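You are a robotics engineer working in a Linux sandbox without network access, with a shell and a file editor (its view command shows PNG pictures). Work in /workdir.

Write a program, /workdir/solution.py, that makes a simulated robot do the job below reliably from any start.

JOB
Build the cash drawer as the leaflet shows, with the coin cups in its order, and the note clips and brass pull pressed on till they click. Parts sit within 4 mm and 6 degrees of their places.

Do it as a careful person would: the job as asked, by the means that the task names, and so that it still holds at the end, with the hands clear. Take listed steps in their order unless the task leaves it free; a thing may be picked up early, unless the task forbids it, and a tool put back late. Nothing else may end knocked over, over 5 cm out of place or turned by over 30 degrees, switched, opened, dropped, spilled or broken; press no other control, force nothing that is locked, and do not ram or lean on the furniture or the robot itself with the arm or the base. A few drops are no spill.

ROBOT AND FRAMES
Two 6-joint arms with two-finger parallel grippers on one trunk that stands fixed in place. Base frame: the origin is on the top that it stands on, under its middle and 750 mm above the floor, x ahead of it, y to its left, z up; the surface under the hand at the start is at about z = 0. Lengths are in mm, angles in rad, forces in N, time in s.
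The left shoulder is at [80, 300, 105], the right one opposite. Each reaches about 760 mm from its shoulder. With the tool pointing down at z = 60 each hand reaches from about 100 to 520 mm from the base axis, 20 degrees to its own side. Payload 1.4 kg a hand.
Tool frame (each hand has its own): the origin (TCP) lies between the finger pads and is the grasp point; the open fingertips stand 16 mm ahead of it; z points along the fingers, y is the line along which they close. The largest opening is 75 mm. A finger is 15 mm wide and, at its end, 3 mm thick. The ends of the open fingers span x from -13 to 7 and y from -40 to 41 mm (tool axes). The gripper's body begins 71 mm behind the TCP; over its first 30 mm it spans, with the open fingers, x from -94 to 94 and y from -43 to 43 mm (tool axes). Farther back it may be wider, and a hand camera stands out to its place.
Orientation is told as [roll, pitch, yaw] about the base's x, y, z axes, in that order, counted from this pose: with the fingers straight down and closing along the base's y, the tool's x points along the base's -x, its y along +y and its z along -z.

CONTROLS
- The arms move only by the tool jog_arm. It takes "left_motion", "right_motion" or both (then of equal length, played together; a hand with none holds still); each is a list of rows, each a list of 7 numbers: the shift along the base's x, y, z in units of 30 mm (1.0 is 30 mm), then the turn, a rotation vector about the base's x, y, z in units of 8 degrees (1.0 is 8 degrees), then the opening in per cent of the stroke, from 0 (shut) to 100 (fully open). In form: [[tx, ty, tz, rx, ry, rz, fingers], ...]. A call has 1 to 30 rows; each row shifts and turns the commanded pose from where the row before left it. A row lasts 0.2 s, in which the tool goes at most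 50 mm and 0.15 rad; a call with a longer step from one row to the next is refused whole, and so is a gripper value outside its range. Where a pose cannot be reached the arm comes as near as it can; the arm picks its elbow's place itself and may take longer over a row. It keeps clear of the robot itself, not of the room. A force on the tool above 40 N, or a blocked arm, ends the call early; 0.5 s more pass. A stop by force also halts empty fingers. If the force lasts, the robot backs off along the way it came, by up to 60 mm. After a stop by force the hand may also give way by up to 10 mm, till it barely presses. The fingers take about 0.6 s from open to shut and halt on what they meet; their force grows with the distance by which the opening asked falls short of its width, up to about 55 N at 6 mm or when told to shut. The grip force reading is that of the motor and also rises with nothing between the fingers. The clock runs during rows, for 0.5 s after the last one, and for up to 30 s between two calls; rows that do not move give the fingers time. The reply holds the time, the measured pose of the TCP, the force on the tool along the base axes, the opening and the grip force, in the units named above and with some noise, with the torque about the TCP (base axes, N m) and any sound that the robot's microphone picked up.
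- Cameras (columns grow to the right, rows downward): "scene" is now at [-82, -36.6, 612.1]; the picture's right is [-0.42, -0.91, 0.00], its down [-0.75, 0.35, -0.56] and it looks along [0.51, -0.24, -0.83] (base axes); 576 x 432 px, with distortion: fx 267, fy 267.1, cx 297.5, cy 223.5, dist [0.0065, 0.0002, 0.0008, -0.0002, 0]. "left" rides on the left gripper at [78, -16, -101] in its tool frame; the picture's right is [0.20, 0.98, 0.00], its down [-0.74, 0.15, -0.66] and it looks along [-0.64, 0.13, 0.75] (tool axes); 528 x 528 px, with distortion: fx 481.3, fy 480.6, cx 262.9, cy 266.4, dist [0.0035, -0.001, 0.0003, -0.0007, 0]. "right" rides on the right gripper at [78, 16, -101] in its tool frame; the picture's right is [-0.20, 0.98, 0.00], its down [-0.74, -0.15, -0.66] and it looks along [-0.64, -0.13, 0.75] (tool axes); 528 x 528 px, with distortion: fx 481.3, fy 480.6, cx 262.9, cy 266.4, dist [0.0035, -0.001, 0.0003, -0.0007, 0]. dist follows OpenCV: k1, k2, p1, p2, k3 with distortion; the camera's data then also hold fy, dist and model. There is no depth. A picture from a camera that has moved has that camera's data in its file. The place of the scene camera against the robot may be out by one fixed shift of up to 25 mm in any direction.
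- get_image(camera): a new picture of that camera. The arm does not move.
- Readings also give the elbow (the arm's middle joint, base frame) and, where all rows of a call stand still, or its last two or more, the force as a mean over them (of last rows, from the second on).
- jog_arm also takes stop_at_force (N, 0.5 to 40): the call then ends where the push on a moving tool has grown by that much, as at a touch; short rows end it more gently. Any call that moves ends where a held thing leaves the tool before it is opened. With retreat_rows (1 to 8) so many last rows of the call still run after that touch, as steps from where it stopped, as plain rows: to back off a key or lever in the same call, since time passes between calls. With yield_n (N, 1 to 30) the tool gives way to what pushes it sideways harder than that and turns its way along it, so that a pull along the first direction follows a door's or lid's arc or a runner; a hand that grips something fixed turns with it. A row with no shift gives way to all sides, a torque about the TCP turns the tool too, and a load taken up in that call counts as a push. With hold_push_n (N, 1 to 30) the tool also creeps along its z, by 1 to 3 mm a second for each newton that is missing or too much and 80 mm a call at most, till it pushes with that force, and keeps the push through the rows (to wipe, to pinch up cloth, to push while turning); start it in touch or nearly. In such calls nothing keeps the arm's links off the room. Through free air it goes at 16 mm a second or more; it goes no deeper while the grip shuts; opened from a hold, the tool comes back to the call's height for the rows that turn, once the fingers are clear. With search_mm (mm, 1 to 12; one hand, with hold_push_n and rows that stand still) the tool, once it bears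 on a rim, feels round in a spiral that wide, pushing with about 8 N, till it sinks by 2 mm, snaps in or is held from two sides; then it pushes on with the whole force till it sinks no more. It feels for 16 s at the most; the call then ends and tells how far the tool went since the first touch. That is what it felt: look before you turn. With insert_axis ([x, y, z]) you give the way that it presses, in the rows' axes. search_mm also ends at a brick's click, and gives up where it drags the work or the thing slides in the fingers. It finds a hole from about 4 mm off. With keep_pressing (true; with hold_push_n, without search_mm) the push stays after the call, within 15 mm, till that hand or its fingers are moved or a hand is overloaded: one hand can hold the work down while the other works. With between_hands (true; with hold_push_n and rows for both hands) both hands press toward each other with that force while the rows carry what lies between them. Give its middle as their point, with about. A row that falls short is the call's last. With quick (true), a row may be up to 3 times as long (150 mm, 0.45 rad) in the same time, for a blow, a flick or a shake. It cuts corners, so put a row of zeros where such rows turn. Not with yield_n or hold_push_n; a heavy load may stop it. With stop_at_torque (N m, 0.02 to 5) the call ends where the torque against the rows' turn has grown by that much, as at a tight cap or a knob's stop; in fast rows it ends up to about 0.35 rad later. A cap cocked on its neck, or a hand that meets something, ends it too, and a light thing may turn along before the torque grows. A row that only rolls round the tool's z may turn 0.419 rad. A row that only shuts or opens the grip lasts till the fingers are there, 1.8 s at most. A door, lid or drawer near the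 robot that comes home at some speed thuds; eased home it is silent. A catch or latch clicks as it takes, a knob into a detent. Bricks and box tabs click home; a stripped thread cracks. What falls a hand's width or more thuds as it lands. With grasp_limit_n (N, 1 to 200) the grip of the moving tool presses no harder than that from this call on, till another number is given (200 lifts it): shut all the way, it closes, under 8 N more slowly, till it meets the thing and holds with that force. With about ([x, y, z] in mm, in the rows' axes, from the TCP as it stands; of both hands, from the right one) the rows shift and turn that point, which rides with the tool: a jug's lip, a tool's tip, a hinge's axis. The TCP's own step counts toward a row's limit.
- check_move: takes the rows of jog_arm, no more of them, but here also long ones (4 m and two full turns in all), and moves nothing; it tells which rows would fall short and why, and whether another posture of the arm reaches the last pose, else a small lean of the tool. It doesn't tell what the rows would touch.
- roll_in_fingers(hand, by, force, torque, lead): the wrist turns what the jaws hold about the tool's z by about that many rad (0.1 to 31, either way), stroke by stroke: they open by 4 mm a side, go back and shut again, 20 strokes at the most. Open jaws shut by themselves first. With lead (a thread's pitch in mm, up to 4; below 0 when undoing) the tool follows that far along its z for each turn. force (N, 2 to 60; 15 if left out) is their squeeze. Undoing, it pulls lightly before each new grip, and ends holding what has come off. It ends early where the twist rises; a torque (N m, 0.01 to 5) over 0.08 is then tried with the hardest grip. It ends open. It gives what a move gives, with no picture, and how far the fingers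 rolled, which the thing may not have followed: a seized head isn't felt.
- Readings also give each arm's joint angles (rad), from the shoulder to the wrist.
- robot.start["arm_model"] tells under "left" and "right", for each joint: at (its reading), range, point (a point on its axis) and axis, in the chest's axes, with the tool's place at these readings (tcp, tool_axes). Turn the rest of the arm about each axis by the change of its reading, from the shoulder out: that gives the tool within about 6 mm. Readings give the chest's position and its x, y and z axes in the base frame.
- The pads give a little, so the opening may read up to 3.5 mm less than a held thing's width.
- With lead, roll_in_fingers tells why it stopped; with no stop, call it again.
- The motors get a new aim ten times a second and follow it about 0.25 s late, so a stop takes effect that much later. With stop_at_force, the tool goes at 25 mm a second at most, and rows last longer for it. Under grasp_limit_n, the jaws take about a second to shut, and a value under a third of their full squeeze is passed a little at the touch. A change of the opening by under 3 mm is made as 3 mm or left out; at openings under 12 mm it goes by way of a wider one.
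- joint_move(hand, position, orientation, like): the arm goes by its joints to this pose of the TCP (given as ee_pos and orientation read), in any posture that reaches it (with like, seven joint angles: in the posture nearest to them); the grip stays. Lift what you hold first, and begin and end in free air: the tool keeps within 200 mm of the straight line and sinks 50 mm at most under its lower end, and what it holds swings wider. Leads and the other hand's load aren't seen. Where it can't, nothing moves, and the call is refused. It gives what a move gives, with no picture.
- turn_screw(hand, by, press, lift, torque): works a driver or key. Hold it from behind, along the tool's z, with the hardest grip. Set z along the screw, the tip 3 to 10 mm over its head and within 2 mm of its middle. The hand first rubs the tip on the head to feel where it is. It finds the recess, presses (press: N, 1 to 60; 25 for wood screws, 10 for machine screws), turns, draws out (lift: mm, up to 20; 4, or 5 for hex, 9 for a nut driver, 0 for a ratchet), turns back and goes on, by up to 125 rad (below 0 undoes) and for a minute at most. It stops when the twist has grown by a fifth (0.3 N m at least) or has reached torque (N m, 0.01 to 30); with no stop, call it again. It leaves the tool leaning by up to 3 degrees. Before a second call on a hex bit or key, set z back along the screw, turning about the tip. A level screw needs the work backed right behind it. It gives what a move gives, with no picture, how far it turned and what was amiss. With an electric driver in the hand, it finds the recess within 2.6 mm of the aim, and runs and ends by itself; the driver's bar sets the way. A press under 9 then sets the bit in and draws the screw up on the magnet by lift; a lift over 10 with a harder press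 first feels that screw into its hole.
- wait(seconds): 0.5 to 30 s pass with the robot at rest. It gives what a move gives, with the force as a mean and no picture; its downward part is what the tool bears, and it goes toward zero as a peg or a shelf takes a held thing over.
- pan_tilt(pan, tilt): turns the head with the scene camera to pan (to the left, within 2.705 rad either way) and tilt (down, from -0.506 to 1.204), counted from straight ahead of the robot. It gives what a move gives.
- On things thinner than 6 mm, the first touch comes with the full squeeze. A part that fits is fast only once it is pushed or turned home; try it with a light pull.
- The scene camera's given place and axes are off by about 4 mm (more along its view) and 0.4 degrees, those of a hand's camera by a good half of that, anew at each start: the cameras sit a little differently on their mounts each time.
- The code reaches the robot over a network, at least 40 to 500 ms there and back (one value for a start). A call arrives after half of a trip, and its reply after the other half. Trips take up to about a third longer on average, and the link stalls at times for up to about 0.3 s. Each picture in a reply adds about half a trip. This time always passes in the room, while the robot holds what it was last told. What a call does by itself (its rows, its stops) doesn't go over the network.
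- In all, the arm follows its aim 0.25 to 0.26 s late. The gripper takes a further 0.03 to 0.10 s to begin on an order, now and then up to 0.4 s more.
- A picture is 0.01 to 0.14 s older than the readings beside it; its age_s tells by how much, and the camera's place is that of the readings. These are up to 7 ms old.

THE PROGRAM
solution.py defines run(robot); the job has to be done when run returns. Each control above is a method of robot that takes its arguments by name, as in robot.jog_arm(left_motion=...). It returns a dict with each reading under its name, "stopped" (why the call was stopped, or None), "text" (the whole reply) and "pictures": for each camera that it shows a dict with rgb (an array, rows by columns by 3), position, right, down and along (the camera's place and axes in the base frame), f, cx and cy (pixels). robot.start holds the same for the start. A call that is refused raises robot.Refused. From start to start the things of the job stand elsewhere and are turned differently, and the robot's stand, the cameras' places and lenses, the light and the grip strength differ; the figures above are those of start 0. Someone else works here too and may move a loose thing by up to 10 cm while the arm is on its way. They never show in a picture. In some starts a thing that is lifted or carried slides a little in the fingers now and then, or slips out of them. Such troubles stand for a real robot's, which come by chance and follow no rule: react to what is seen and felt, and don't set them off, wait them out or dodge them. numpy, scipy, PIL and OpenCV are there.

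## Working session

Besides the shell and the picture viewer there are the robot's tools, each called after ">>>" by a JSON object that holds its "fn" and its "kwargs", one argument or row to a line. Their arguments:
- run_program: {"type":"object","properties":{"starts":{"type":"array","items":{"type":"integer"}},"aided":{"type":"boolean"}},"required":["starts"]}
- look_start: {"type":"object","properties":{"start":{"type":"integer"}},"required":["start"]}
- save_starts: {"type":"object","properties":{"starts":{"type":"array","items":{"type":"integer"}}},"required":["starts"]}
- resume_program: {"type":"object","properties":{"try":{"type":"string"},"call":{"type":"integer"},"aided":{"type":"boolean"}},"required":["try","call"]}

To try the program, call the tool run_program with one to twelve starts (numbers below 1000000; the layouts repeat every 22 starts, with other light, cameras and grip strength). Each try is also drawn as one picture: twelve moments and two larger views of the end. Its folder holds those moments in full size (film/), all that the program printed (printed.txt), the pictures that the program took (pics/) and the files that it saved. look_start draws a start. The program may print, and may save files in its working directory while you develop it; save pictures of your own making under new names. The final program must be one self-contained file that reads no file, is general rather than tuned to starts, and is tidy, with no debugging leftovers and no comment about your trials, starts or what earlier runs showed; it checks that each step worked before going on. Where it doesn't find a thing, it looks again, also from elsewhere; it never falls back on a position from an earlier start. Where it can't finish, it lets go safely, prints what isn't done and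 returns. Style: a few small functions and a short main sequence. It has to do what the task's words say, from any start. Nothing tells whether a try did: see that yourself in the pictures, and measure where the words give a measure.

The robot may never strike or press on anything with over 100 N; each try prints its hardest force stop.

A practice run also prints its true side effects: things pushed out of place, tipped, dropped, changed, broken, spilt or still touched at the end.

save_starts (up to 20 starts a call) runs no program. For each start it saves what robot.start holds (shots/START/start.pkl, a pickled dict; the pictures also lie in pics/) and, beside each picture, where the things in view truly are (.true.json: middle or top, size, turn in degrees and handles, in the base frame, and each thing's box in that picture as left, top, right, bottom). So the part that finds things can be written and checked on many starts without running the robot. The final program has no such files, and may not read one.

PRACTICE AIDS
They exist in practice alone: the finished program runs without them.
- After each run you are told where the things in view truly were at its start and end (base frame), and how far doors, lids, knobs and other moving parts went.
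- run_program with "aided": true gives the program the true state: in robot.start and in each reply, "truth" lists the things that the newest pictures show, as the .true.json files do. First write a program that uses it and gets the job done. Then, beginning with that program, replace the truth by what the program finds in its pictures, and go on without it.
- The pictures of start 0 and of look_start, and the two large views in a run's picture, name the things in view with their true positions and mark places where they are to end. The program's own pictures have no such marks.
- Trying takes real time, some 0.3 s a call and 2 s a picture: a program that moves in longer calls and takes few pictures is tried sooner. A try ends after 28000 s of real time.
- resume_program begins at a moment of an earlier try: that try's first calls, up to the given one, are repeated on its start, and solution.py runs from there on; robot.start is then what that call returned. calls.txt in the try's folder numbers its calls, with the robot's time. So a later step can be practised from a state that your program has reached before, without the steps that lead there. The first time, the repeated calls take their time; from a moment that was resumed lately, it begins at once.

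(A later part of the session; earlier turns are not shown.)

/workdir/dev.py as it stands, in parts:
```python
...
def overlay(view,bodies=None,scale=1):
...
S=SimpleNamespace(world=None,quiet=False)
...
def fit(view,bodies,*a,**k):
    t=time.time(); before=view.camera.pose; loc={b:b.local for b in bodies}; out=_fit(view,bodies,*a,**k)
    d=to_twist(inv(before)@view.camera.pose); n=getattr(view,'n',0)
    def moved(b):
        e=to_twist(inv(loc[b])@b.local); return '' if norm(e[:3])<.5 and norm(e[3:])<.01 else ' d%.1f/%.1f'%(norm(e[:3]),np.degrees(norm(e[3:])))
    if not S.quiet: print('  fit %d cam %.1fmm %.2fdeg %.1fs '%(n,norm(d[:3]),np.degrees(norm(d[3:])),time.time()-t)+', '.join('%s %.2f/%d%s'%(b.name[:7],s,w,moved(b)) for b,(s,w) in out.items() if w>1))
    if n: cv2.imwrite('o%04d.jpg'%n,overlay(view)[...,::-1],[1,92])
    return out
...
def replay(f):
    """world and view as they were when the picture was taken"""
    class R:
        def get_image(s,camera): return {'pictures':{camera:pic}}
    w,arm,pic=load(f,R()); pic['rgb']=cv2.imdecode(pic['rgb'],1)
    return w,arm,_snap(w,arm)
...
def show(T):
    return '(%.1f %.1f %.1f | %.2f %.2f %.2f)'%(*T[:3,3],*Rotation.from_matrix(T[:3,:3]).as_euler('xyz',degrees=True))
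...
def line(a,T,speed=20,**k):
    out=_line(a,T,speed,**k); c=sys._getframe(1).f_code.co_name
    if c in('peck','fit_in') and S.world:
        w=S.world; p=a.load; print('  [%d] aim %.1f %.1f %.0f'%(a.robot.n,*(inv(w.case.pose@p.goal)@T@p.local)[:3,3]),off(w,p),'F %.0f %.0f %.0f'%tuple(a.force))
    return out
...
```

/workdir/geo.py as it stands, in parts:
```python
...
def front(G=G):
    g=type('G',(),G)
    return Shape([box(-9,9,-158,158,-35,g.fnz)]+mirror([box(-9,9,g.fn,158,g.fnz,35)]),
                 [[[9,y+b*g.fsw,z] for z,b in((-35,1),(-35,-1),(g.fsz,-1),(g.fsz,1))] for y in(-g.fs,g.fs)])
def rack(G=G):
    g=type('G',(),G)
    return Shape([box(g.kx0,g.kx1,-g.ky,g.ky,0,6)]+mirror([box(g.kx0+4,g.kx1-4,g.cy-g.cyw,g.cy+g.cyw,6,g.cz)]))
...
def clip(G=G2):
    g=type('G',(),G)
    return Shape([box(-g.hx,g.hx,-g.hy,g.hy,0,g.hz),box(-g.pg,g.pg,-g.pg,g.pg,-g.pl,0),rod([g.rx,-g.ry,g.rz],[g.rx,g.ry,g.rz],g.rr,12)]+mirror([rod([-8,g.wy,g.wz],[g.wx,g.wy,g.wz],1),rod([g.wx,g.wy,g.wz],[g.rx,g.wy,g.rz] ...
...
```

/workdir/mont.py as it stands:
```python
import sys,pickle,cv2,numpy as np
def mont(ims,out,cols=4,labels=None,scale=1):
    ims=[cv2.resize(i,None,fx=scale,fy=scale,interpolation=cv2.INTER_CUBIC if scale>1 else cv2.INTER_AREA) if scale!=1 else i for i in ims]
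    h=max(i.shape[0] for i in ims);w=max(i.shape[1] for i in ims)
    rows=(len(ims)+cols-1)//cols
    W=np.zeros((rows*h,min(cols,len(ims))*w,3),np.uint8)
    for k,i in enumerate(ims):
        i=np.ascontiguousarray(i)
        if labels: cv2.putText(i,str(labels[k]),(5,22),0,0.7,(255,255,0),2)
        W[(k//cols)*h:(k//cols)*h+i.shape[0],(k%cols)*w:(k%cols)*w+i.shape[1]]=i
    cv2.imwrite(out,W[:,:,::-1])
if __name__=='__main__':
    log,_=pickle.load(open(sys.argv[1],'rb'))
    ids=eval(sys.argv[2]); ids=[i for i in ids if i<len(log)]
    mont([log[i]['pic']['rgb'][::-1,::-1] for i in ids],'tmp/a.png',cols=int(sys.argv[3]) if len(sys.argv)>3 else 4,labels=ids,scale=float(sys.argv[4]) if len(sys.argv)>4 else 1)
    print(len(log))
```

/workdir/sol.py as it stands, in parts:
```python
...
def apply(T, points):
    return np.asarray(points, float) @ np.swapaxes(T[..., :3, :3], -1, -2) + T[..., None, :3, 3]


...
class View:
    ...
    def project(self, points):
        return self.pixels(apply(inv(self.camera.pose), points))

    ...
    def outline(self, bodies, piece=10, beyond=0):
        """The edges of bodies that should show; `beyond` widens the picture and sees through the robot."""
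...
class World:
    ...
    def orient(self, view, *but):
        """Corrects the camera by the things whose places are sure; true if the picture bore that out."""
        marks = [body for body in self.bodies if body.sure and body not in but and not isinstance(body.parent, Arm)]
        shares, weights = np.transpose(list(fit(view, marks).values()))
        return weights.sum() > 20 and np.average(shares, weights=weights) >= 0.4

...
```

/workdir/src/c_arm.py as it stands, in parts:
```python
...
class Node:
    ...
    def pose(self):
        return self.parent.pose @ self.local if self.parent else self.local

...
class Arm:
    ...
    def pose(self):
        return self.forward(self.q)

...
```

```bash
cd /workdir && cat src/e_world.py src/g_steps.py
```

```text
# ---------------------------------------------------------------- the workplace

class Body(Node):
    """A thing on the table. `known`: it has a place; `sure`: that place can guide a camera."""

    def __init__(self, kalman, name, kind, goal=None):
        super().__init__(kalman)
        self.name, self.kind, self.shape, self.goal = name, kind, kind.shape, goal
        self.known = self.sure = self.fitted = False

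    def lay(self, T, sigma, parent=None):
        """Puts the body at a pose in the world, with doubts along the world's axes."""
        upright = inv(T) @ pose(*apply(T, [self.shape.middle])[0])
        self.known, self.sure = True, False
        return self.put(inv(parent.pose) @ T if parent else T, spread(sigma, upright), parent)


class World:
    """The robot, the things and what is known of them."""

    def __init__(self, robot):
        self.robot, self.kalman, self.random = robot, Filter(), np.random.default_rng(0)
        self.arms = left, right = [Arm(robot, side, self.kalman) for side in ('left', 'right')]
        left.other, right.other = right, left
        mast = Node(self.kalman).put(np.eye(4), spread([12, 12, 12, 0, 0, 0]))
        self.head = Node(self.kalman).put(np.eye(4), spread([3, 3, 5, 0.3, 0.3, 0.3]), mast)
        self.bodies = []
        self.jig, self.case = self.add('jig', JIG), self.add('case', CASE)
        self.rack, self.holder = self.add('rack', RACK), self.add('clip holder', HOLDER)
        self.back = self.add('back board', BACK, pose(93, 0, 34))
        self.rail = self.add('cross rail', RAIL, pose(-42.5, 0, 25))
        self.dividers = [self.add('divider', DIVIDER, pose(-6.5, y, 31)) for y in (46, -46)]
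        self.front = self.add('oak front', FRONT, pose(-112.7, 0, 41))
        self.cups = [self.add(f'{name} cup', CUP) for name in ('white', 'yellow', 'red', 'green', 'blue', 'black')]
        self.clips = [self.add('note clip', CLIP, pose(93, y, 60)) for y in (0, 92, -92)]
        self.pull = self.add('brass pull', PULL, pose(-112.7, 0, 71))

    def add(self, name, kind, goal=None):
        self.bodies.append(Body(self.kalman, name, kind, goal))
        return self.bodies[-1]

    def things(self, *but):
        """All that stands in the room besides the arms, as (node, shape) pairs."""
        around = [(self.jig, SURROUNDINGS)] * self.jig.known
        return [(body, body.shape) for body in self.bodies if body.known and body not in but] + around + [(ORIGIN, MAST)]

    # ---- seeing

    def snap(self, arm=None):
        """A picture from a hand or from the head, with the robot masked out."""
        name = arm.side if arm else 'scene'
        picture = self.robot.get_image(camera=name)['pictures'][name]
        if arm:
            robot = [(arm, finger_shape(round(arm.width), 1.5))] + arm.other.solids()
        else:
            self.head.base = picture_pose(picture)
            robot = self.arms[0].solids() + self.arms[1].solids() + [(ORIGIN, MAST)]
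        bodies = [(body, body.shape) for body in self.bodies if body.known]
        view = View(picture, arm.camera if arm else self.head, bodies + robot)
        for node, shape in robot:
            view.paint(view.open, shape, node.pose, 0)
        view.open = cv2.erode(view.open, np.ones((7, 7)), borderValue=0)
        for holder in self.arms:
            if holder.load:
                load = view.paint(np.zeros_like(view.open), holder.load.shape, holder.load.pose, 1)
                view.open[4:-4, 4:-4] |= cv2.dilate(load, np.ones((15, 15)))[4:-4, 4:-4]
        return view

    def orient(self, view, *but):
        """Corrects the camera by the things whose places are sure; true if the picture bore that out."""
        marks = [body for body in self.bodies if body.sure and body not in but and not isinstance(body.parent, Arm)]
        shares, weights = np.transpose(list(fit(view, marks).values()))
        return weights.sum() > 20 and np.average(shares, weights=weights) >= 0.4

    # ---- keeping clear

    def room(self, arm, q, opening=None, but=()):
        """The least gap between the room and the arm with its load, for each set of joint angles."""
        groups = [finger_shape(round(arm.width if opening is None else opening)).skin(7), HAND.skin(22)]
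        if arm.load and arm.load not in but:
            groups.append(apply(arm.load.local, arm.load.shape.skin(9)))
        points = apply(arm.forward(q), np.vstack(groups))
        shoulder, elbow, *_ = joints = arm.links(q).swapaxes(0, 1)
        upper = (elbow - shoulder)[:, None]
        along = np.clip(((points - shoulder[:, None]) * upper).sum(-1) / (upper ** 2).sum(-1), -0.4, 1)
        gaps = np.minimum(points[..., 2], norm(points - shoulder[:, None] - along[..., None] * upper) - 52).min(1)
        bones = np.concatenate([np.linspace(a, b, 6, axis=1) for a, b in zip(joints[1:], joints[2:])], axis=1)
        for node, shape in self.things(arm.load, *but) + ([] if arm.other in but else arm.other.solids()):
            T = inv(node.pose)
            near = norm(points.mean(1) - apply(node.pose, [shape.middle])) < shape.radius + 330
            gaps[near] = np.minimum(gaps[near], shape.gap(apply(T, points[near])).min(1))
            gaps = np.minimum(gaps, shape.gap(apply(T, bones), 75.0).min(1) - 45)
        return gaps

    def is_clear(self, arm, way):
        """Whether a way keeps its distance from everything, as far as its ends allow."""
        counts = np.ceil(norm(np.diff(way, axis=0)) / 0.06).astype(int)
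        path = np.vstack([way[:1]] + [np.linspace(a, b, n + 1)[1:] for a, b, n in zip(way, way[1:], counts)])
        gone = np.r_[0, np.cumsum(norm(np.diff(path, axis=0)))]
        ends = self.room(arm, path[[0, -1]])
        due = np.minimum(ends - 2, ends * 0.6 - 1)[:, None] + np.maximum(0, np.array([gone, gone[-1] - gone]) - 0.5) * 25
        due = np.minimum(18, due.min(0))
        return all((self.room(arm, path[k::3]) >= due[k::3]).all() for k in range(min(3, len(path))))

    def ways(self, arm, goal):
        """Ways to joint angles that pass over all loose things, from the straightest to ever wider ones."""
        ends = np.array([arm.q, goal])
        tools = arm.forward(ends)
        lowest = apply(tools, np.r_[[[0, 0, 16]], apply(arm.load.local, arm.load.shape.corners) if arm.load else np.zeros((0, 3))])
        least = tools[:, 2, 3] + np.maximum(0, 66 - lowest[..., 2].min(1)) * (norm(tools[0, :2, 3] - tools[1, :2, 3]) > 25)
        raised = np.tile(tools, (6, 1, 1, 1))
        raised[..., 2, 3] = np.maximum(least, least.max() + np.array([[-1000], [0], [25], [55], [90], [130]]))
        raised = arm.solve(raised, ends, lever=30)[0]
        for up, over in raised:
            yield np.array([arm.q, up, over, goal])
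        for k in range(150):
            up, over = raised[self.random.integers(len(raised))]
            via = (up + over) / 2 + self.random.normal(size=6) * [0.5, 0.7, 0.7, 0.7, 0.3, 0.8] * (0.3 + k / 100)
            yield np.array([arm.q, up, np.clip(via, *(arm.limits + [0.05, -0.05]).T), over, goal])

    def travel(self, arm, goal, alone=True):
        """Moves an arm to joint angles without touching anything, after the other arm has made way."""
        if alone and not arm.other.load:
            self.park(arm.other)
        for way in self.ways(arm, goal):
            if self.is_clear(arm, way):
                return arm.follow(way[1:], 36 if arm.load else 44, free=True)
        raise Trouble(f'no free way for the {arm.side} arm')

    def is_parked(self, arm):
        return norm(arm.q[:3] - PARKED[:3]) < 0.2

    def park(self, *arms):
        for arm in arms or self.arms:
            if not self.is_parked(arm):
                self.travel(arm, np.r_[PARKED, arm.q[5]], alone=False)

    def viewpoints(self, arm, point, distance, but, room):
        """Joint angles from which a hand's camera sees a point, and what it costs to go there."""
        sight = np.array([78 - 0.48 * distance, 0, 0.88 * distance - 101])
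        tools = np.array([pose(*point, yaw=yaw) @ pose(roll=roll, pitch=pitch) @ TOOL_DOWN @ pose(*-sight)
                          for yaw in range(0, 360, 20) for pitch in (-30, -15, 0, 15) for roll in (-20, 0, 20)])
        q, miss = arm.solve(tools)
        q, tools = q[miss < 6], tools[miss < 6]
        if not len(q):
            return q, np.zeros(0)
        lines = np.linspace(apply(tools, [arm.mount[:3, 3]])[:, 0], point, 20, axis=1)[:, :-1]
        seen = np.min([shape.gap(apply(inv(node.pose), lines)).min(1) for node, shape in self.things(*but)], 0)
        good = (self.room(arm, q, 75, but=[arm.other]) > room) & (tools[:, 2, 3] > 70)
        return q[good], (norm((q - arm.q) * [1, 1, 1, 1, 1, 0.5]) + np.maximum(0, 15 - seen) / 6)[good]

    def look(self, arms, point, distance=210, but=(), avoid=(), room=18):
        """Takes a picture of a point with the hand that comes to it best, away from viewpoints to avoid."""
        options = []
        for arm in arms:
            for factor in 1, 1.25, 1.6:
                q, cost = self.viewpoints(arm, point, distance * factor, but, room)
                eyes = apply(arm.forward(q), [arm.mount[:3, 3]])[:, 0]
                cost += sum(np.maximum(0, 6 - norm(eyes - eye) / 25) for eye in avoid) + 4 * (factor - 1)
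                options += [(c, arm, angles) for c, angles in zip(cost + self.is_parked(arm), q)]
        if not options:
            raise Trouble('no hand can see the place')
        _, arm, q = min(options, key=lambda option: option[0])
        self.travel(arm, q)
        if arm.grip < 100:
            arm.open(75)
        return self.snap(arm)


PARKED = np.array([-1.75, 0.0, 1.55, 1.1, 1.57])


# ---------------------------------------------------------------- planning

def calibrate(world, arm):
    """Learns an arm's errors from pictures of the fixed things, taken from several sides."""
    marks = [(world.case, [x, y, 30]) for x in (70, -70) for y in (130, -130)]
    marks += [(world.rack, [0, 60, 30]), (world.rack, [-30, -60, 30]), (world.holder, [-30, -50, 30])]
    points = [apply(body.pose, [point])[0] for body, point in marks if body.known]
    points = sorted(points, key=lambda point: norm(point - arm.points[0] - [220, 0, 0]))[:3]
    eyes, good, bad = [], 0, 0
    for point in points * 5:
        view = world.look([arm], point, 260, [body for body, _ in marks], eyes, 18 if good > 1 else 28)
        eyes.append(arm.camera.pose[:3, 3])
        good, bad = (good + 1, 0) if world.orient(view) else (good, bad + 1)
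        if good == 5:
            return
        if bad == 2:
            arm.forget()
            good = bad = 0
    raise Trouble(f'the {arm.side} arm could not be calibrated')


def grasp_costs(world, part, T, lift=25, margin=0.03):
    """What each grasp by each arm costs with the part at a pose; infinite if out of reach or blocked."""
    options = part.kind.grasps
    tools, widths = T @ np.array([grasp.pose for grasp in options]), np.array([grasp.width for grasp in options])
    costs = np.full((2, len(options)), np.inf)
    for row, arm in zip(costs, world.arms):
        q, miss = arm.solve(tools, margin=margin)
        lifted, lifted_miss = arm.solve(pose(z=lift) @ tools, q, margin=margin)
        miss = np.maximum(miss, lifted_miss)
        for width in set(widths[miss < 8]):
            k = np.nonzero((miss < 8) & (widths == width))[0]
            gaps = world.room(arm, q[k], min(75, width + PLAY_ROOM), but=[part, arm.other])
            stretch = np.maximum(0, 1.15 - lifted[k, 2]) / 0.22
            row[k] = np.where(gaps > 0.5, miss[k] + np.maximum(0, 6 - gaps) / 2 + stretch ** 2, np.inf)
    return costs + [grasp.cost / 2 for grasp in options]


def cheapest(world, part, costs):
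    side, k = np.unravel_index(costs.argmin(), costs.shape)
    return world.arms[side], part.kind.grasps[k]


def free_places(world, part):
    """Poses on the bare table, from the roomiest on."""
    places = np.array([pose(x, y, yaw=yaw) @ rest for x in range(130, 400, 30) for y in range(-480, 481, 40)
                       for yaw in range(0, 360, 30) for rest in part.kind.rests])
    points = apply(places, part.shape.skin(18))
    gaps = np.min([shape.gap(apply(inv(node.pose), points), 50.0).min(1) for node, shape in world.things(part)], 0)
    order = np.argsort(np.abs(places[:, 1, 3]) / 8 - gaps + world.random.uniform(0, 25, len(gaps)))
    return places[order[gaps[order] > 14]]


def route(world, part):
    """The legs that take a part to its place, as (arm, grasp, pose to leave it at or None)."""
    start = grasp_costs(world, part, part.pose)
    end = grasp_costs(world, part, world.case.pose @ part.goal, part.kind.entry + 12, 0.04)
    best, legs = (start + end).min(), [(*cheapest(world, part, start + end), None)]
    least = start.min() + end.min() + 4
    for count, place in enumerate(free_places(world, part)[:150] if least < best and part.kind.rests else []):
        between = grasp_costs(world, part, place)
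        cost = (start + between).min() + (between + end).min() + 4
        if cost < best:
            best, legs = cost, [(*cheapest(world, part, start + between), place), (*cheapest(world, part, between + end), None)]
        if best < least + count / 10:
            break
    if best == np.inf:
        raise Trouble('no grasp takes it to its place')
    return legs


# ---------------------------------------------------------------- handling

PLAY_ROOM = 14
PECKS = sorted(itertools.product(range(-2, 3), repeat=2), key=lambda step: np.hypot(*step))[:21]


def sees(world, view, part):
    """Corrects the camera, then the part's pose; true if the part is where it was thought to be."""
    world.orient(view, part)
    share, weight = fit(view, [part], 0.5)[part]
    return share >= 0.5 and weight > 8


def hold(arm, part, grasp):
    """Makes the part ride in the hand, square between the pads."""
    error = to_twist(inv(arm.pose) @ part.pose @ grasp.pose) * [1, 0, 1, 0, 1, 0]
    local = from_twist(error) @ inv(grasp.pose)
    part.put(local, spread([1.5, 0.3, 1.5, 0.7, 1.5, 0.5], inv(local)), arm)
    arm.load, part.sure = part, False


def pick(world, arm, part, grasp):
    world.travel(arm, arm.solve(part.pose @ grasp.pose @ pose(z=-55), lever=60)[0])
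    for _ in range(3):
        before = part.pose @ grasp.pose
        if not sees(world, world.snap(arm), part):
            raise Trouble('it is not where it was')
        if norm(to_twist(inv(before) @ part.pose @ grasp.pose) * [1, 1, 1, 60, 60, 60]) < 6:
            break
        arm.line(part.pose @ grasp.pose @ pose(z=-50))
    arm.open(grasp.width + PLAY_ROOM)
    for back, within in (28, 2.5), (0, 1.5):
        arm.line(part.pose @ grasp.pose @ pose(z=-back), 10, free=True)
        arm.settle(part.pose @ grasp.pose @ pose(z=-back), within)
    arm.open(0)
    if not max(1, grasp.width - 4) < arm.width < grasp.width + 2:
        raise Trouble(f'the fingers shut to {arm.width} mm')
    hold(arm, part, grasp)
    arm.line(pose(z=28) @ arm.pose, 10, free=True)


def release(arm):
    """Opens the hand and backs it away."""
    arm.follow([arm.q])
    arm.open(arm.width + PLAY_ROOM)
    arm.load = None
    arm.line(arm.pose @ pose(z=-60), 12, free=True)
    arm.open(75)


def look_at_load(world, arm):
    """Measures how the held part lies in the fingers."""
    part = arm.load
    part.doubt(spread([1.5, 0, 1.5, 0.3, 1.5, 0.3], inv(part.local)))
    if not sees(world, world.snap(arm), part):
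        raise Trouble('it does not show in the hand')


def set_down(world, arm, place):
    part = arm.load
    world.travel(arm, arm.solve(pose(z=25) @ place @ inv(part.local), lever=60)[0])
    look_at_load(world, arm)
    arm.line(pose(z=-7) @ place @ inv(part.local), 5)
    error = to_twist(part.pose @ inv(place) @ pose(*place[:2, 3]))
    part.lay(pose(*error[:2], yaw=np.degrees(error[5])) @ pose(*-place[:2, 3]) @ place, [3, 3, 0.3, 0.3, 0.3, 3])
    release(arm)


def aim(world, part, x, y, z):
    """The tool pose that holds the part so far off its place."""
    return world.case.pose @ pose(x, y, z) @ part.goal @ inv(part.local)


def astray(world, part):
    """How far the part's corners are off their places, along the case's axes."""
    return apply(inv(world.case.pose) @ part.pose, part.shape.corners) - apply(part.goal, part.shape.corners)


def peck(world, arm):
    """Lowers the held part to its seat; where it is blocked, lifts it a little and tries the spots around."""
    part = arm.load
    spot = centre = np.array([part.kind.bias, 0])
    lowest, tries = part.kind.entry + 4, 0
    while tries < len(PECKS):
        drift = np.clip(astray(world, part)[:, :2].mean(0) - spot, -1.5, 1.5)
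        arm.line(aim(world, part, *spot - 0.6 * drift, lowest - 11 - min(tries, 5)), 3)
        height = astray(world, part)[:, 2].max()
        if height < lowest - 2.5:
            centre, lowest, tries = spot, height, 0
        elif height < (6 if part.kind.clicks else 3.5):
            return
        else:
            spot, tries = centre + 1.1 * np.array(PECKS[tries]), tries + 1
            arm.line(aim(world, part, *spot, lowest + 7), 4)
            if tries % 3 == 1:
                raised = astray(world, part)[:, 2].max()
                look_at_load(world, arm)
                lowest += astray(world, part)[:, 2].max() - raised
            arm.settle(aim(world, part, *spot, lowest + 7), tries=2)
    raise Trouble('it does not go in')


def press(arm):
    """Presses down ever harder, and tells whether something clicked."""
    try:
        for force in range(8, 40, 5):
            if 'click' in arm.follow([arm.q], force=np.array([0, 0, -force]), still=2):
                return True
    finally:
        arm.follow([arm.q])
    return False


def fit_in(world, arm):
    """Works the held part into its place in the case."""
    part = arm.load
    world.travel(arm, arm.solve(aim(world, part, 0, 0, part.kind.entry + 28), lever=60)[0])
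    for height in 20, 8:
        arm.line(aim(world, part, part.kind.bias, 0, part.kind.entry + height), 4, free=True)
        look_at_load(world, arm)
    arm.settle(aim(world, part, part.kind.bias, 0, part.kind.entry + 7), 1.0)
    peck(world, arm)
    clicked = part.kind.clicks and press(arm)
    world.case.doubt(spread([0.6, 0.6, 0, 0, 0, 0.2]))
    part.put(part.goal, spread([1, 1, 2, 0.5, 0.5, 0.5]), world.case)
    release(arm)
    part.fitted = part.sure = sees(world, world.snap(arm), part) and norm(astray(world, part)).max() < 4
    if part.fitted:
        part.put(part.goal, spread([0.4, 0.6, 0.2, 0.1, 0.1, 0.1]), world.case)
    return clicked


def carry_home(world, part):
    for arm, grasp, place in route(world, part):
        pick(world, arm, part, grasp)
        if place is None:
            fit_in(world, arm)
        else:
            set_down(world, arm, place)
```

```bash
cd /workdir && cat dev.py x4.py fake.py build.py lg.sh ov.py rv.py
```

```text
"""development wrapper: logging, checkpoints, truth"""
import os
os.environ.setdefault('OPENBLAS_NUM_THREADS','1')
import sys,pickle,time,io,copy,numpy as np,cv2
import sol
from sol import *
np.set_printoptions(precision=2,suppress=True,linewidth=200)
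REG={id(v):k for k,v in vars(sol).items() if k.isupper() and isinstance(v,(SimpleNamespace,Shape))}
REG.update({id(g):'%s.grasps[%d]'%(k,i) for k,v in vars(sol).items() if k.isupper() and hasattr(v,'grasps') for i,g in enumerate(v.grasps)})
REG.update({id(v.shape):k+'.shape' for k,v in vars(sol).items() if k.isupper() and hasattr(v,'grasps')})
class Proxy:
    def __init__(s,robot,n=0): s._r=robot; s.start=robot.start; s.Refused=robot.Refused; s.n=n; s.truth=robot.start.get('truth'); s.t=0; s.pic=None
    def __getattr__(s,k):
        f=getattr(s._r,k)
        def g(**kw):
            r=f(**kw); s.n+=1
            if isinstance(r,dict):
                if r.get('truth'): s.truth=r['truth']
                s.t=r.get('time_s',s.t)
                if k=='get_image': s.pic=r['pictures'][kw['camera']]; s.picn=s.n; s.cam=kw['camera']
                elif k=='jog_arm':
                    extra=[l for l in r['text'].split('\n') if l and l.split(':')[0] not in r]
                    if extra: print('   [%d] %s'%(s.n,' / '.join(extra)[:300]))
            return r
        return g
class P(pickle.Pickler):
    def persistent_id(s,o):
        if isinstance(o,Proxy): return 'robot'
        return REG.get(id(o))
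def dump(o,f):
    with open(f,'wb') as h: P(h).dump(o)
def load(f,robot=None):
    class U(pickle.Unpickler):
        def persistent_load(s,k): return robot if k=='robot' else eval(k,vars(sol))
    return U(open(f,'rb')).load()
def overlay(view,bodies=None,scale=1):
    im=cv2.resize(view.rgb,None,fx=scale,fy=scale,interpolation=cv2.INTER_CUBIC)
    m=cv2.resize(view.open,None,fx=scale,fy=scale,interpolation=cv2.INTER_NEAREST)==0; im[m]=im[m]//2+[40,0,0]
    bodies=bodies or [n for n,_ in view.scene if isinstance(n,Body)]
    if bodies:
        o=view.outline(bodies,piece=8)
        for uv,t,w,b in zip(o.pixels,o.along,o.weight,o.body):
            p,q=[tuple(np.round(((uv+k*t*.55+.5)*scale-.5)*16).astype(int)) for k in(-1,1)]
            cv2.line(im,p,q,(0,255,0) if bodies[b].sure else (255,0,255),1,cv2.LINE_AA,4)
    return im if view.size[0]!=view.size[1] else im[::-1,::-1]
S=SimpleNamespace(world=None,quiet=False)
_fit,_snap=sol.fit,World.snap
def snap(self,arm=None):
    v=_snap(self,arm); r=self.robot
    if isinstance(r,Proxy):
        pic=dict(r.pic); pic['rgb']=cv2.imencode('.png',pic['rgb'])[1]; v.n=r.n
        dump((self,arm,pic),'v%04d.pkl'%r.n)
    return v
def fit(view,bodies,*a,**k):
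    t=time.time(); before=view.camera.pose; loc={b:b.local for b in bodies}; out=_fit(view,bodies,*a,**k)
    d=to_twist(inv(before)@view.camera.pose); n=getattr(view,'n',0)
    def moved(b):
        e=to_twist(inv(loc[b])@b.local); return '' if norm(e[:3])<.5 and norm(e[3:])<.01 else ' d%.1f/%.1f'%(norm(e[:3]),np.degrees(norm(e[3:])))
    if not S.quiet: print('  fit %d cam %.1fmm %.2fdeg %.1fs '%(n,norm(d[:3]),np.degrees(norm(d[3:])),time.time()-t)+', '.join('%s %.2f/%d%s'%(b.name[:7],s,w,moved(b)) for b,(s,w) in out.items() if w>1))
    if n: cv2.imwrite('o%04d.jpg'%n,overlay(view)[...,::-1],[1,92])
    return out
sol.fit=fit; World.snap=snap
def replay(f):
    """world and view as they were when the picture was taken"""
    class R:
        def get_image(s,camera): return {'pictures':{camera:pic}}
    w,arm,pic=load(f,R()); pic['rgb']=cv2.imdecode(pic['rgb'],1)
    return w,arm,_snap(w,arm)
def checkpoint(w,tag,extra=None):
    dump((w,extra),'ck%04d.pkl'%w.robot.n); print('CHECKPOINT',tag,w.robot.n,'t=%.0f'%w.robot.t)
def resume(robot,run,n):
    w,e=load('/workdir/runs/%s/ck%04d.pkl'%(run,n),Proxy(robot,n)); S.world=w
    return w,e
def show(T):
    return '(%.1f %.1f %.1f | %.2f %.2f %.2f)'%(*T[:3,3],*Rotation.from_matrix(T[:3,:3]).as_euler('xyz',degrees=True))
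def calib(a):
    x=a.kalman.x; print(' ',a.side,'b',x[a.shift],'d',np.degrees(x[a.offset]),'k',x[a.scale]*100,'mount',x[a.camera.slots]*[1,1,1,57,57,57])
def truth_pose(t):
    T=pose(*t['centre'],yaw=t['yaw']+90); n=t['name']
    if 'cup' in n: return T@pose(z=-27)
    if 'clip' in n: return T@pose(39,0,17.5)
    if 'pull' in n: return T@pose(6.2,0,7)
    if 'divider' in n: return T@pose(yaw=-90)
    return T
def seed(w,things):
    """aided start: rough places from the truth"""
    by=lambda k:[t for t in things if k in t['name']]
    d=min(by('divider'),key=lambda t:t['centre'][0])['centre']; cx,cy=d[0]+69,d[1]+345
    w.jig.lay(pose(cx,cy),[.01,.01,.01,0,0,0]); w.case.lay(pose(cx,cy),[.1,.1,.01,0,0,.02],w.jig); w.rack.lay(pose(cx+16,cy-345),[3,3,.01,0,0,.5]); w.holder.lay(pose(cx+127,cy+315),[3,3,.01,0,0,.5])
    for b,t in zip([w.back,w.rail,*w.dividers,w.front],by('back')+by('rail')+by('divider')+by('front')):
        b.lay(truth_pose(t),[.7,2,.1,.1,1,.3],w.rack)
    for b in w.bodies: b.sure=b.known
    for b,t in list(zip(w.cups,by('cup')))+list(zip(w.clips,by('clip')))+list(zip([w.pull],by('pull'))):
        b.lay(truth_pose(t),[4,4,.3,.3,.3,4])

LOG=[]
_follow=Arm.follow
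def follow(a,way,speed=40,force=np.zeros(3),still=1,free=False):
    q0=a.q
    try: out=_follow(a,way,speed,force,still,free)
    except Trouble: print('FOLLOW FAILED from',q0,'to',way[-1],'at',a.q,'cmd',a.command,show(a.pose)); raise
    with open('lag.pkl','ab') as h: pickle.dump(dict(side=a.side,q0=q0,q=a.q,cmd=a.command,goal=way[-1],sense=a.sense,speed=speed,force=force,w=a.load.kind.weight if a.load else 0,fr=a.lags.copy(),free=free,F=a.force,caller=[sys._getframe(k).f_code.co_name for k in (1,2)]),h)
    return out
Arm.follow=follow
def wrap(name,before=None,after=None):
    f=getattr(sol,name)
    def g(*a,**k):
        if before: before(*a,**k)
        out=f(*a,**k)
        if after: after(out,*a,**k)
        return out
    setattr(sol,name,g); globals()[name]=g
def off(w,p): return show(inv(w.case.pose@p.goal)@p.pose)
wrap('route',None,lambda legs,w,p:print('route',p.name,[(a.side,show(g.pose),None if T is None else show(T)) for a,g,T in legs]))
wrap('look_at_load',None,lambda o,w,a:print('   in hand',show(a.load.local),'off',off(w,a.load) if a.load.goal is not None else ''))
wrap('hold',lambda a,p,g:print(' hold [%d] width'%a.robot.n,a.width,show(inv(p.pose@g.pose)@a.pose)))
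wrap('fit_in',None,lambda out,w,a:print(' fit_in ->',out,'[%d]'%a.robot.n))
wrap('release',lambda a:print(' release [%d]'%a.robot.n,'F',a.force))
_line=Arm.line
def line(a,T,speed=20,**k):
    out=_line(a,T,speed,**k); c=sys._getframe(1).f_code.co_name
    if c in('peck','fit_in') and S.world:
        w=S.world; p=a.load; print('  [%d] aim %.1f %.1f %.0f'%(a.robot.n,*(inv(w.case.pose@p.goal)@T@p.local)[:3,3]),off(w,p),'F %.0f %.0f %.0f'%tuple(a.force))
    return out
Arm.line=line

_press=sol.press
def press(a):
    f=Arm.follow
    def g(a,way,**k):
        out=f(a,way,**k); print('   press [%d]'%a.robot.n,k.get('force'),off(S.world,a.load) if a.load else '','F',a.force); return out
    Arm.follow=g
    try: return _press(a)
    finally: Arm.follow=f
sol.press=press

_travel=World.travel
def travel(w,a,goal,**k):
    try: return _travel(w,a,goal,**k)
    except Trouble:
        print('TRAVEL FAILED',a.side,a.q,show(a.pose),'->',goal,show(a.forward(goal)),'room',w.room(a,np.array([a.q,goal]))); dump((w,a,goal),'travel.pkl'); raise
World.travel=travel
from dev import *
import traceback,json
def cups(w,truth):
    for c,y in zip(w.cups,(113.5,70.5,21.5,-21.5,-70.5,-113.5)): c.goal=pose(-74.5,y,8)
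def go(w,todo):
    S.world=w
    for p in todo:
        if p.fitted or p.parent is w.case: continue
        print('=====',p.name); carry_home(w,p); print('  fitted',p.fitted,off(w,p)); p.sure=True; checkpoint(w,p.name)
        if not p.fitted: break
def run(robot):
    try:
        if os.path.exists('/workdir/from.txt'):
            r,n=open('/workdir/from.txt').read().split(); w,_=resume(robot,r,int(n))
        else:
            robot=Proxy(robot); w=World(robot); seed(w,robot.truth); L,R=w.arms; cups(w,robot.truth)
            for a in w.arms: calibrate(w,a); calib(a)
            checkpoint(w,'calibrated')
        go(w,[w.back,w.rail,*w.dividers,w.front,*w.cups,*w.clips,w.pull])
    except Trouble as e: print('TROUBLE',e)
    print('\n'*40)
"""kinematic stand-in for the robot: no contact, blank pictures"""
from dev import *
import json,dev
class Fake:
    Refused=type('Refused',(Exception,),{})
    def __init__(s,n):
        s.start=pickle.load(open(f'/workdir/shots/{n}/start.pkl','rb'))
        s.start['truth']=json.load(open(f'/workdir/shots/{n}/pics/000_scene.true.json'))['things']
        k=Filter(); s.arms={h:Arm(s,h,k) for h in('left','right')}; s.T={h:a.forward(a.q,True) for h,a in s.arms.items()}; s.t=0; s.pics=0
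        s.held={h:0 for h in s.arms}
    def reply(s):
        r=dict(stopped=None,text='',time_s=s.t)
        for h,a in s.arms.items():
            T=a.forward(a.q,True); r[h+'_ee_pos']=T[:3,3]; r[h+'_orientation']=Rotation.from_matrix((T@TOOL_DOWN)[:3,:3]).as_euler('xyz')
            r[h+'_joint angles']=np.insert(a.q,2,0); r[h+'_grip_width']=a.width; r[h+'_wrist_force']=[0,0,0]
        return r
    def jog_arm(s,left_motion=None,right_motion=None,**kw):
        for h,rows in(('left',left_motion),('right',right_motion)):
            if rows is None: continue
            a=s.arms[h]; assert len(rows)<=30
            for row in np.array(rows):
                assert norm(row[:3])*30<=50 and np.radians(norm(row[3:6])*8)<=.15,row
                s.T[h][:3,3]+=row[:3]*30; s.T[h][:3,:3]=Rotation.from_rotvec(row[3:6]*8,degrees=True).as_matrix()@s.T[h][:3,:3]
                a.command=a.solve(s.T[h],a.command,margin=0,raw=True)[0]; a.q=np.clip(a.q,a.command-a.lags[1],a.command-a.lags[2]); s.floor(h,a); a.width=max(row[6]*.75,s.held[h]); s.t+=.2
        s.t+=.8; return s.reply()
    def floor(s,h,a):
        w=dev.S.world; b=w and [x for x in w.arms if x.side==h][0]
        if b and b.load and sys._getframe(1).f_back and b.load.goal is not None:
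            d=inv(w.case.pose@b.load.goal)@a.forward(a.q,True)@b.load.local
            if d[2,3]<0 and norm(d[:2,3])<10: a.q=a.solve(pose(z=-d[2,3])@a.forward(a.q,True),a.q,raw=True)[0]
    def wait(s,seconds): s.t+=seconds; return s.reply()
    def pan_tilt(s,pan,tilt): return s.reply()
    def get_image(s,camera): s.pics+=1; return dict(pictures={camera:s.start['pictures'][camera]})
def blind():
    wrap('pick',lambda w,a,p,g:w.robot._r.held.update({a.side:g.width}))
    World.snap=dev._snap; dev.checkpoint=lambda *a:0
    sol.fit=dev.fit=lambda v,b,*a,**k:{x:(1,50) for x in b}
if __name__=='__main__':
    blind(); os.chdir('tmp'); m=__import__(sys.argv[1]); t=time.time(); f=Fake(int(sys.argv[2])); m.run(f); print('sim',f.t,'pics',f.pics,'cpu',time.time()-t)
import glob,sys
src=''.join(open(f).read() for f in sorted(glob.glob('/workdir/src/*.py')))
open('/workdir/sol.py','w').write(src)
if len(sys.argv)>1: open('/workdir/solution.py','w').write(src)
grep -v "^  fit [0-9]* cam 0.[01]mm\|^$\|^ release\|^ fit_in" runs/$1/printed.txt | cut -c1-${2:-140}
import sys,cv2,glob
from mont import mont
d=glob.glob('/workdir/runs/%03d_start%s'%(int(sys.argv[1].split(':')[0]),(sys.argv[1].split(':')+['*'])[1]))[0]
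ids=[int(i) for i in sys.argv[2].split(',')]
mont([cv2.imread(d+'/o%04d.jpg'%i)[...,::-1] for i in ids],'/workdir/tmp/a.png',cols=int(sys.argv[3]) if len(sys.argv)>3 else 3,labels=ids,scale=float(sys.argv[4]) if len(sys.argv)>4 else 1)
"""raw crops: python rv.py RUN n:x0:y0:size,... [cols] [out]"""
import sys,cv2,glob,numpy as np
from dev import *
from mont import mont
d=glob.glob('/workdir/runs/%03d_start%s'%(int(sys.argv[1].split(':')[0]),(sys.argv[1].split(':')+['*'])[1]))[0]
out=int(sys.argv[4]) if len(sys.argv)>4 else 520; ims=[]; L=[]
for spec in sys.argv[2].split(','):
    n,*c=map(int,spec.split(':')); w,arm,pic=load(d+'/v%04d.pkl'%n); im=cv2.imdecode(pic['rgb'],1); im=im[::-1,::-1] if arm else im
    if c: im=im[c[1]:c[1]+c[2],c[0]:c[0]+c[2]]
    im=np.clip((im/255.)**.75*255,0,255).astype(np.uint8)
    ims.append(cv2.resize(im,None,fx=out/im.shape[1],fy=out/im.shape[1],interpolation=cv2.INTER_CUBIC)); L.append(n)
mont(ims,'/workdir/tmp/a.png',cols=int(sys.argv[3]) if len(sys.argv)>3 else 3,labels=L)
```

View /workdir/start0/pics/000_scene.png

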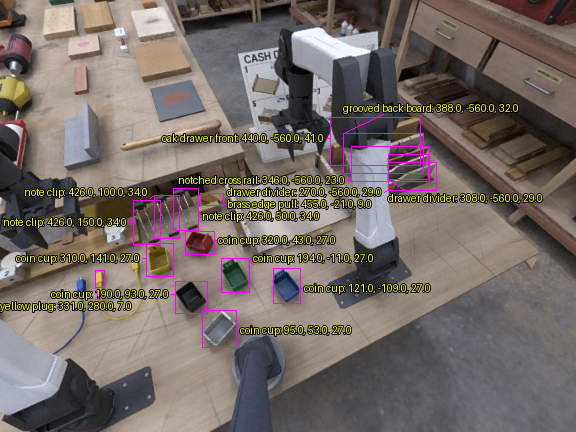

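```bash
cd /workdir && sh lg.sh 015_start0 | tail -12; ls runs/015_start0 | tail -20; ls runs
```

```text
  [181] aim 0.5 1.4 1 (-0.3 1.4 14.8 | -0.08 -0.14 -0.27) F 5 -0 16
  [182] aim 1.1 -0.0 23 (-0.4 -0.2 22.2 | -0.11 0.26 -0.15) F -2 1 -3
  [184] aim 1.5 0.2 0 (1.7 1.3 3.4 | 0.03 0.08 0.08) F 1 -0 5
  [185] aim 0.8 -0.8 -7 (0.9 -0.3 -0.6 | 0.06 -0.05 0.09) F 1 1 9
  [186] aim 1.2 0.2 -12 (0.9 1.0 -0.8 | 0.04 -0.05 0.09) F 5 -1 14
  fit 191 cam 0.9mm 0.10deg 0.4s case 0.79/32, back bo 0.83/77, cross r 0.84/89, divider 0.81/23
  fitted True (-0.0 -0.0 0.0 | 0.00 0.00 -0.00)
CHECKPOINT divider 191 t=460
===== oak front
route oak front [('right', '(0.0 15.0 16.0 | -180.00 -16.00 -90.00)', None)]
  fit 193 cam 3.8mm 0.81deg 0.2s jig 0.49/12, case 0.66/3, rack 0.62/71
TROUBLE it is not where it was
o0193.jpg
pics
printed.txt
solution.py
v0080.pkl
v0088.pkl
v0090.pkl
v0099.pkl
v0109.pkl
v0118.pkl
v0127.pkl
v0138.pkl
v0146.pkl
v0148.pkl
v0158.pkl
v0160.pkl
v0168.pkl
v0180.pkl
v0191.pkl
v0193.pkl
002_start1
003_start3
004_start3
005_start3
006_start1
007_start0
007_start3
008_start3
009_start3
010_start3
011_start3
012_start3
013_start3
014_start0
014_start3
015_start0
016_start0
```

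```bash
cd /workdir && python - <<'E'
from dev import *
from mont import mont
w,arm,v=replay('runs/015_start0/v0193.pkl')
ims=[v.rgb[::-1,::-1].copy(),overlay(v)]
w.orient(v,w.front); ims.append(overlay(v))
print(show(w.rack.pose),show(w.front.pose),show(w.front.local))
print(sol.fit(v,[w.front],0.5)); ims.append(overlay(v))
mont(ims,'tmp/a.png',cols=2,scale=1.4)
E
```

```text
  fit 0 cam 3.8mm 0.81deg 0.2s jig 0.49/12, case 0.66/3, rack 0.62/71
(356.3 -560.6 -0.0 | 0.00 0.00 0.01) (440.4 -560.3 40.9 | -0.08 0.08 -0.11) (84.2 0.3 40.9 | -0.08 0.08 -0.12)
  fit 0 cam 0.0mm 0.00deg 0.1s oak fro 0.46/148
{<sol.Body object at 0x7f52593c6350>: (np.float64(0.46092015662860847), np.float64(148.12067336057143))}
```

View /workdir/tmp/a.png

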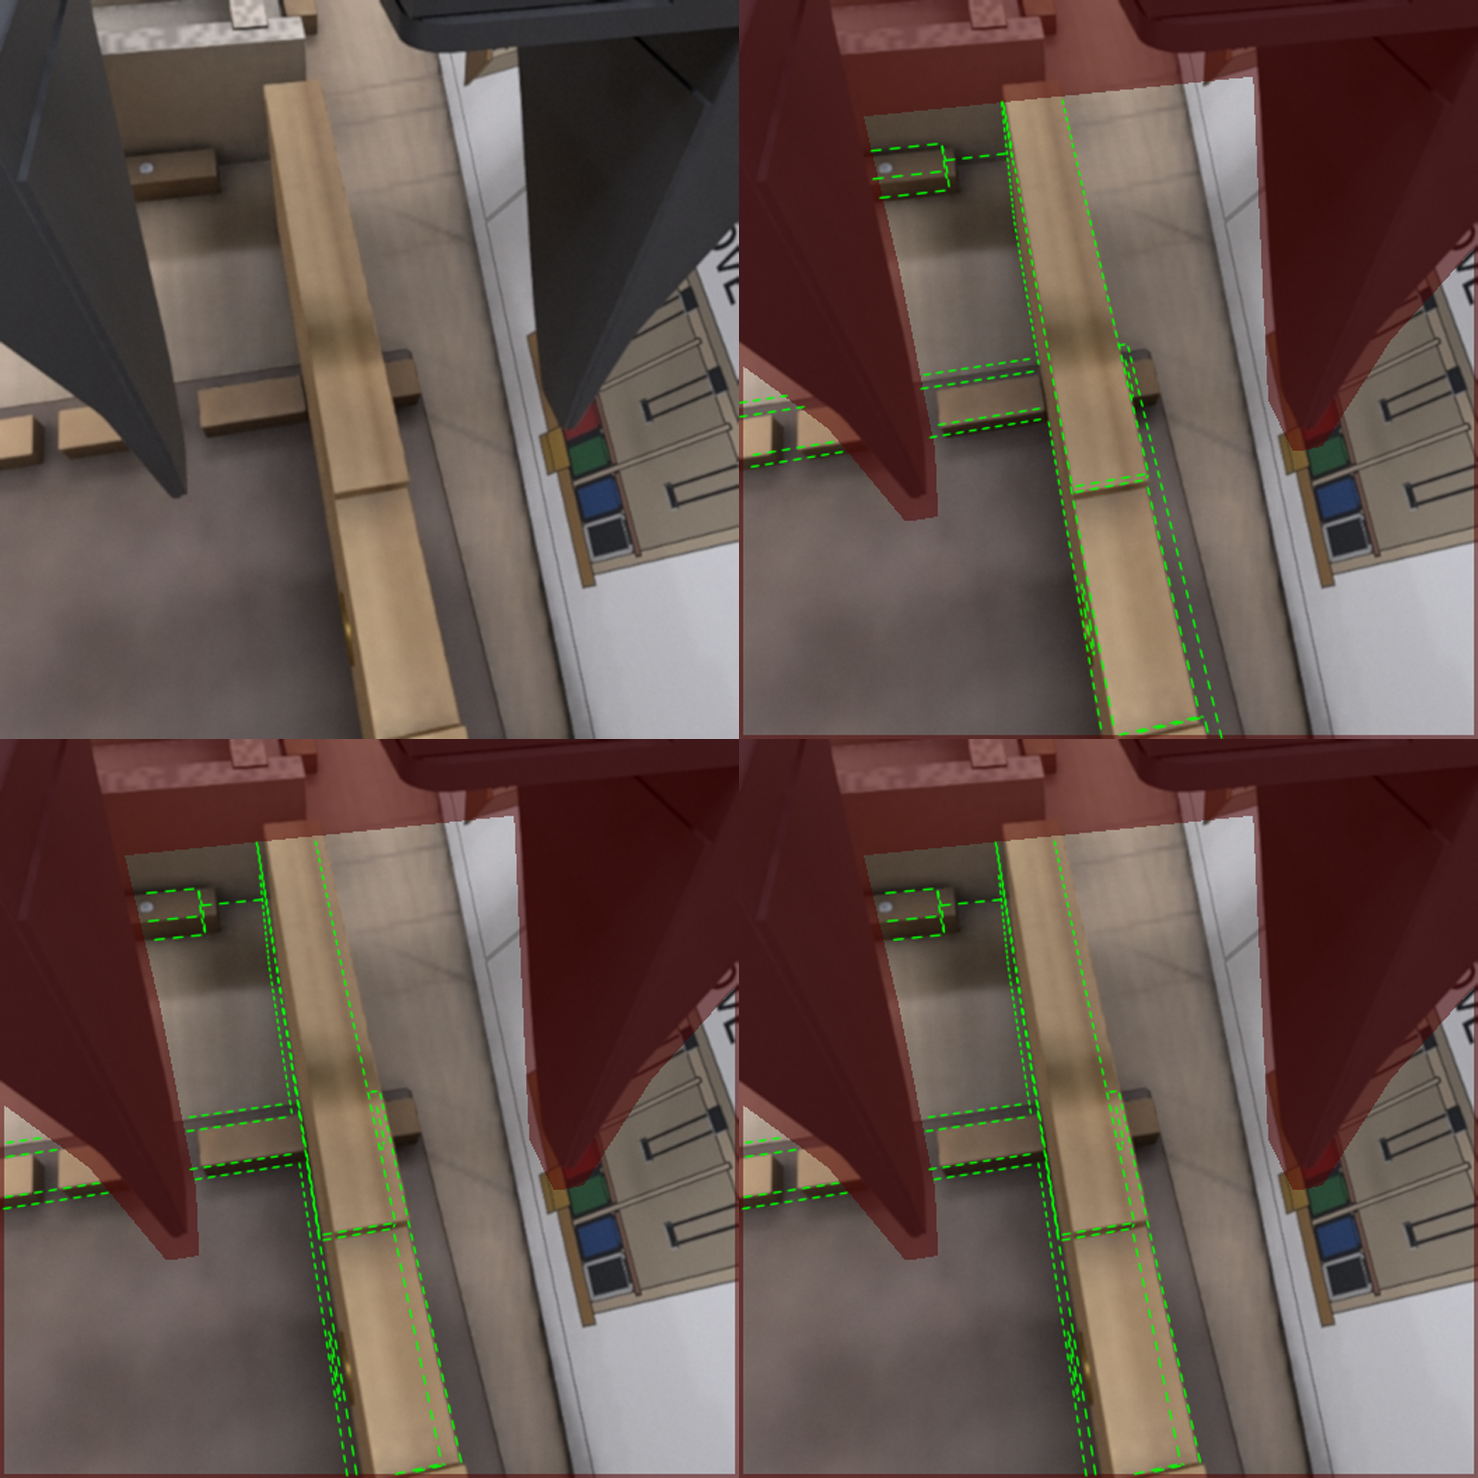

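```bash
cd /workdir && cat > ortho.py <<'E'
"""top view of a picture at a height: ortho(view,x0,x1,y0,y1,z,scale)"""
from dev import *
def ortho(v,T,x0,x1,y0,y1,z,s=4,step=10):
    xs=np.arange(x1,x0,-1/s); ys=np.arange(y1,y0,-1/s)
    P=np.stack(np.meshgrid(xs,ys,indexing='ij')+(np.full((len(xs),len(ys)),z),),-1) if isinstance(np.meshgrid(xs,ys),tuple) else None
    px=v.project(apply(T,P.reshape(-1,3))).reshape(len(xs),len(ys),2).astype(np.float32)
    im=cv2.remap(v.rgb,px,None,cv2.INTER_CUBIC); im=np.clip((im/255.)**.75*255,0,255).astype(np.uint8)
    for x in range(int(np.ceil(x0/step))*step,int(x1),step):
        r=int((x1-x)*s); cv2.line(im,(0,r),(8,r),(255,255,0),1); cv2.putText(im,str(x),(9,r+4),0,.35,(255,255,0),1)
        for y in range(int(np.ceil(y0/step))*step,int(y1),step): im[r:r+1,int((y1-y)*s):int((y1-y)*s)+2]=(0,255,255)
    for y in range(int(np.ceil(y0/step/2))*step*2,int(y1),step*2):
        c=int((y1-y)*s); cv2.line(im,(c,0),(c,8),(255,255,0),1); cv2.putText(im,str(y),(c-8,20),0,.35,(255,255,0),1)
    return im
E
python - <<'E'
from ortho import *
from mont import mont
import glob
S.quiet=True
w,arm,v=replay('runs/015_start0/v0193.pkl')
w.rack.sure=False
print(w.orient(v),show(w.rack.pose))
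ims=[ortho(v,pose(355,-560),-130,140,-120,120,6,2.6)]
for f in sorted(glob.glob('runs/014_start0/v*.pkl'))[:30]:
    w,arm,v=replay(f)
    o=v.outline([w.rack]); print(f,o.weight.sum())
    if o.weight.sum()>60 and len(ims)<6:
        w.rack.sure=False; w.orient(v); ims.append(ortho(v,pose(355,-560),-130,140,-120,120,6,2.6))
mont(ims,'tmp/a.png',cols=3)
E
```

```text
True (356.3 -560.6 -0.0 | 0.00 0.00 0.01)
runs/014_start0/v0004.pkl 0.0
runs/014_start0/v0006.pkl 0.0
runs/014_start0/v0008.pkl 0.0
runs/014_start0/v0010.pkl 0.0
runs/014_start0/v0012.pkl 0.0
runs/014_start0/v0017.pkl 49.76799289009445
runs/014_start0/v0019.pkl 74.6
runs/014_start0/v0021.pkl 43.42890519185515
runs/014_start0/v0023.pkl 77.37781819454253
runs/014_start0/v0025.pkl 38.387911735104254
runs/014_start0/v0027.pkl 42.138516415040286
runs/014_start0/v0037.pkl 4.0
runs/014_start0/v0039.pkl 7.0
runs/014_start0/v0051.pkl 60.40036644077985
runs/014_start0/v0053.pkl 66.74253729625246
runs/014_start0/v0063.pkl 47.0
runs/014_start0/v0065.pkl 30.099999999999998
runs/014_start0/v0078.pkl 34.52765030022839
runs/014_start0/v0080.pkl 66.27614781766263
runs/014_start0/v0090.pkl 0.0
runs/014_start0/v0092.pkl 0.0
```

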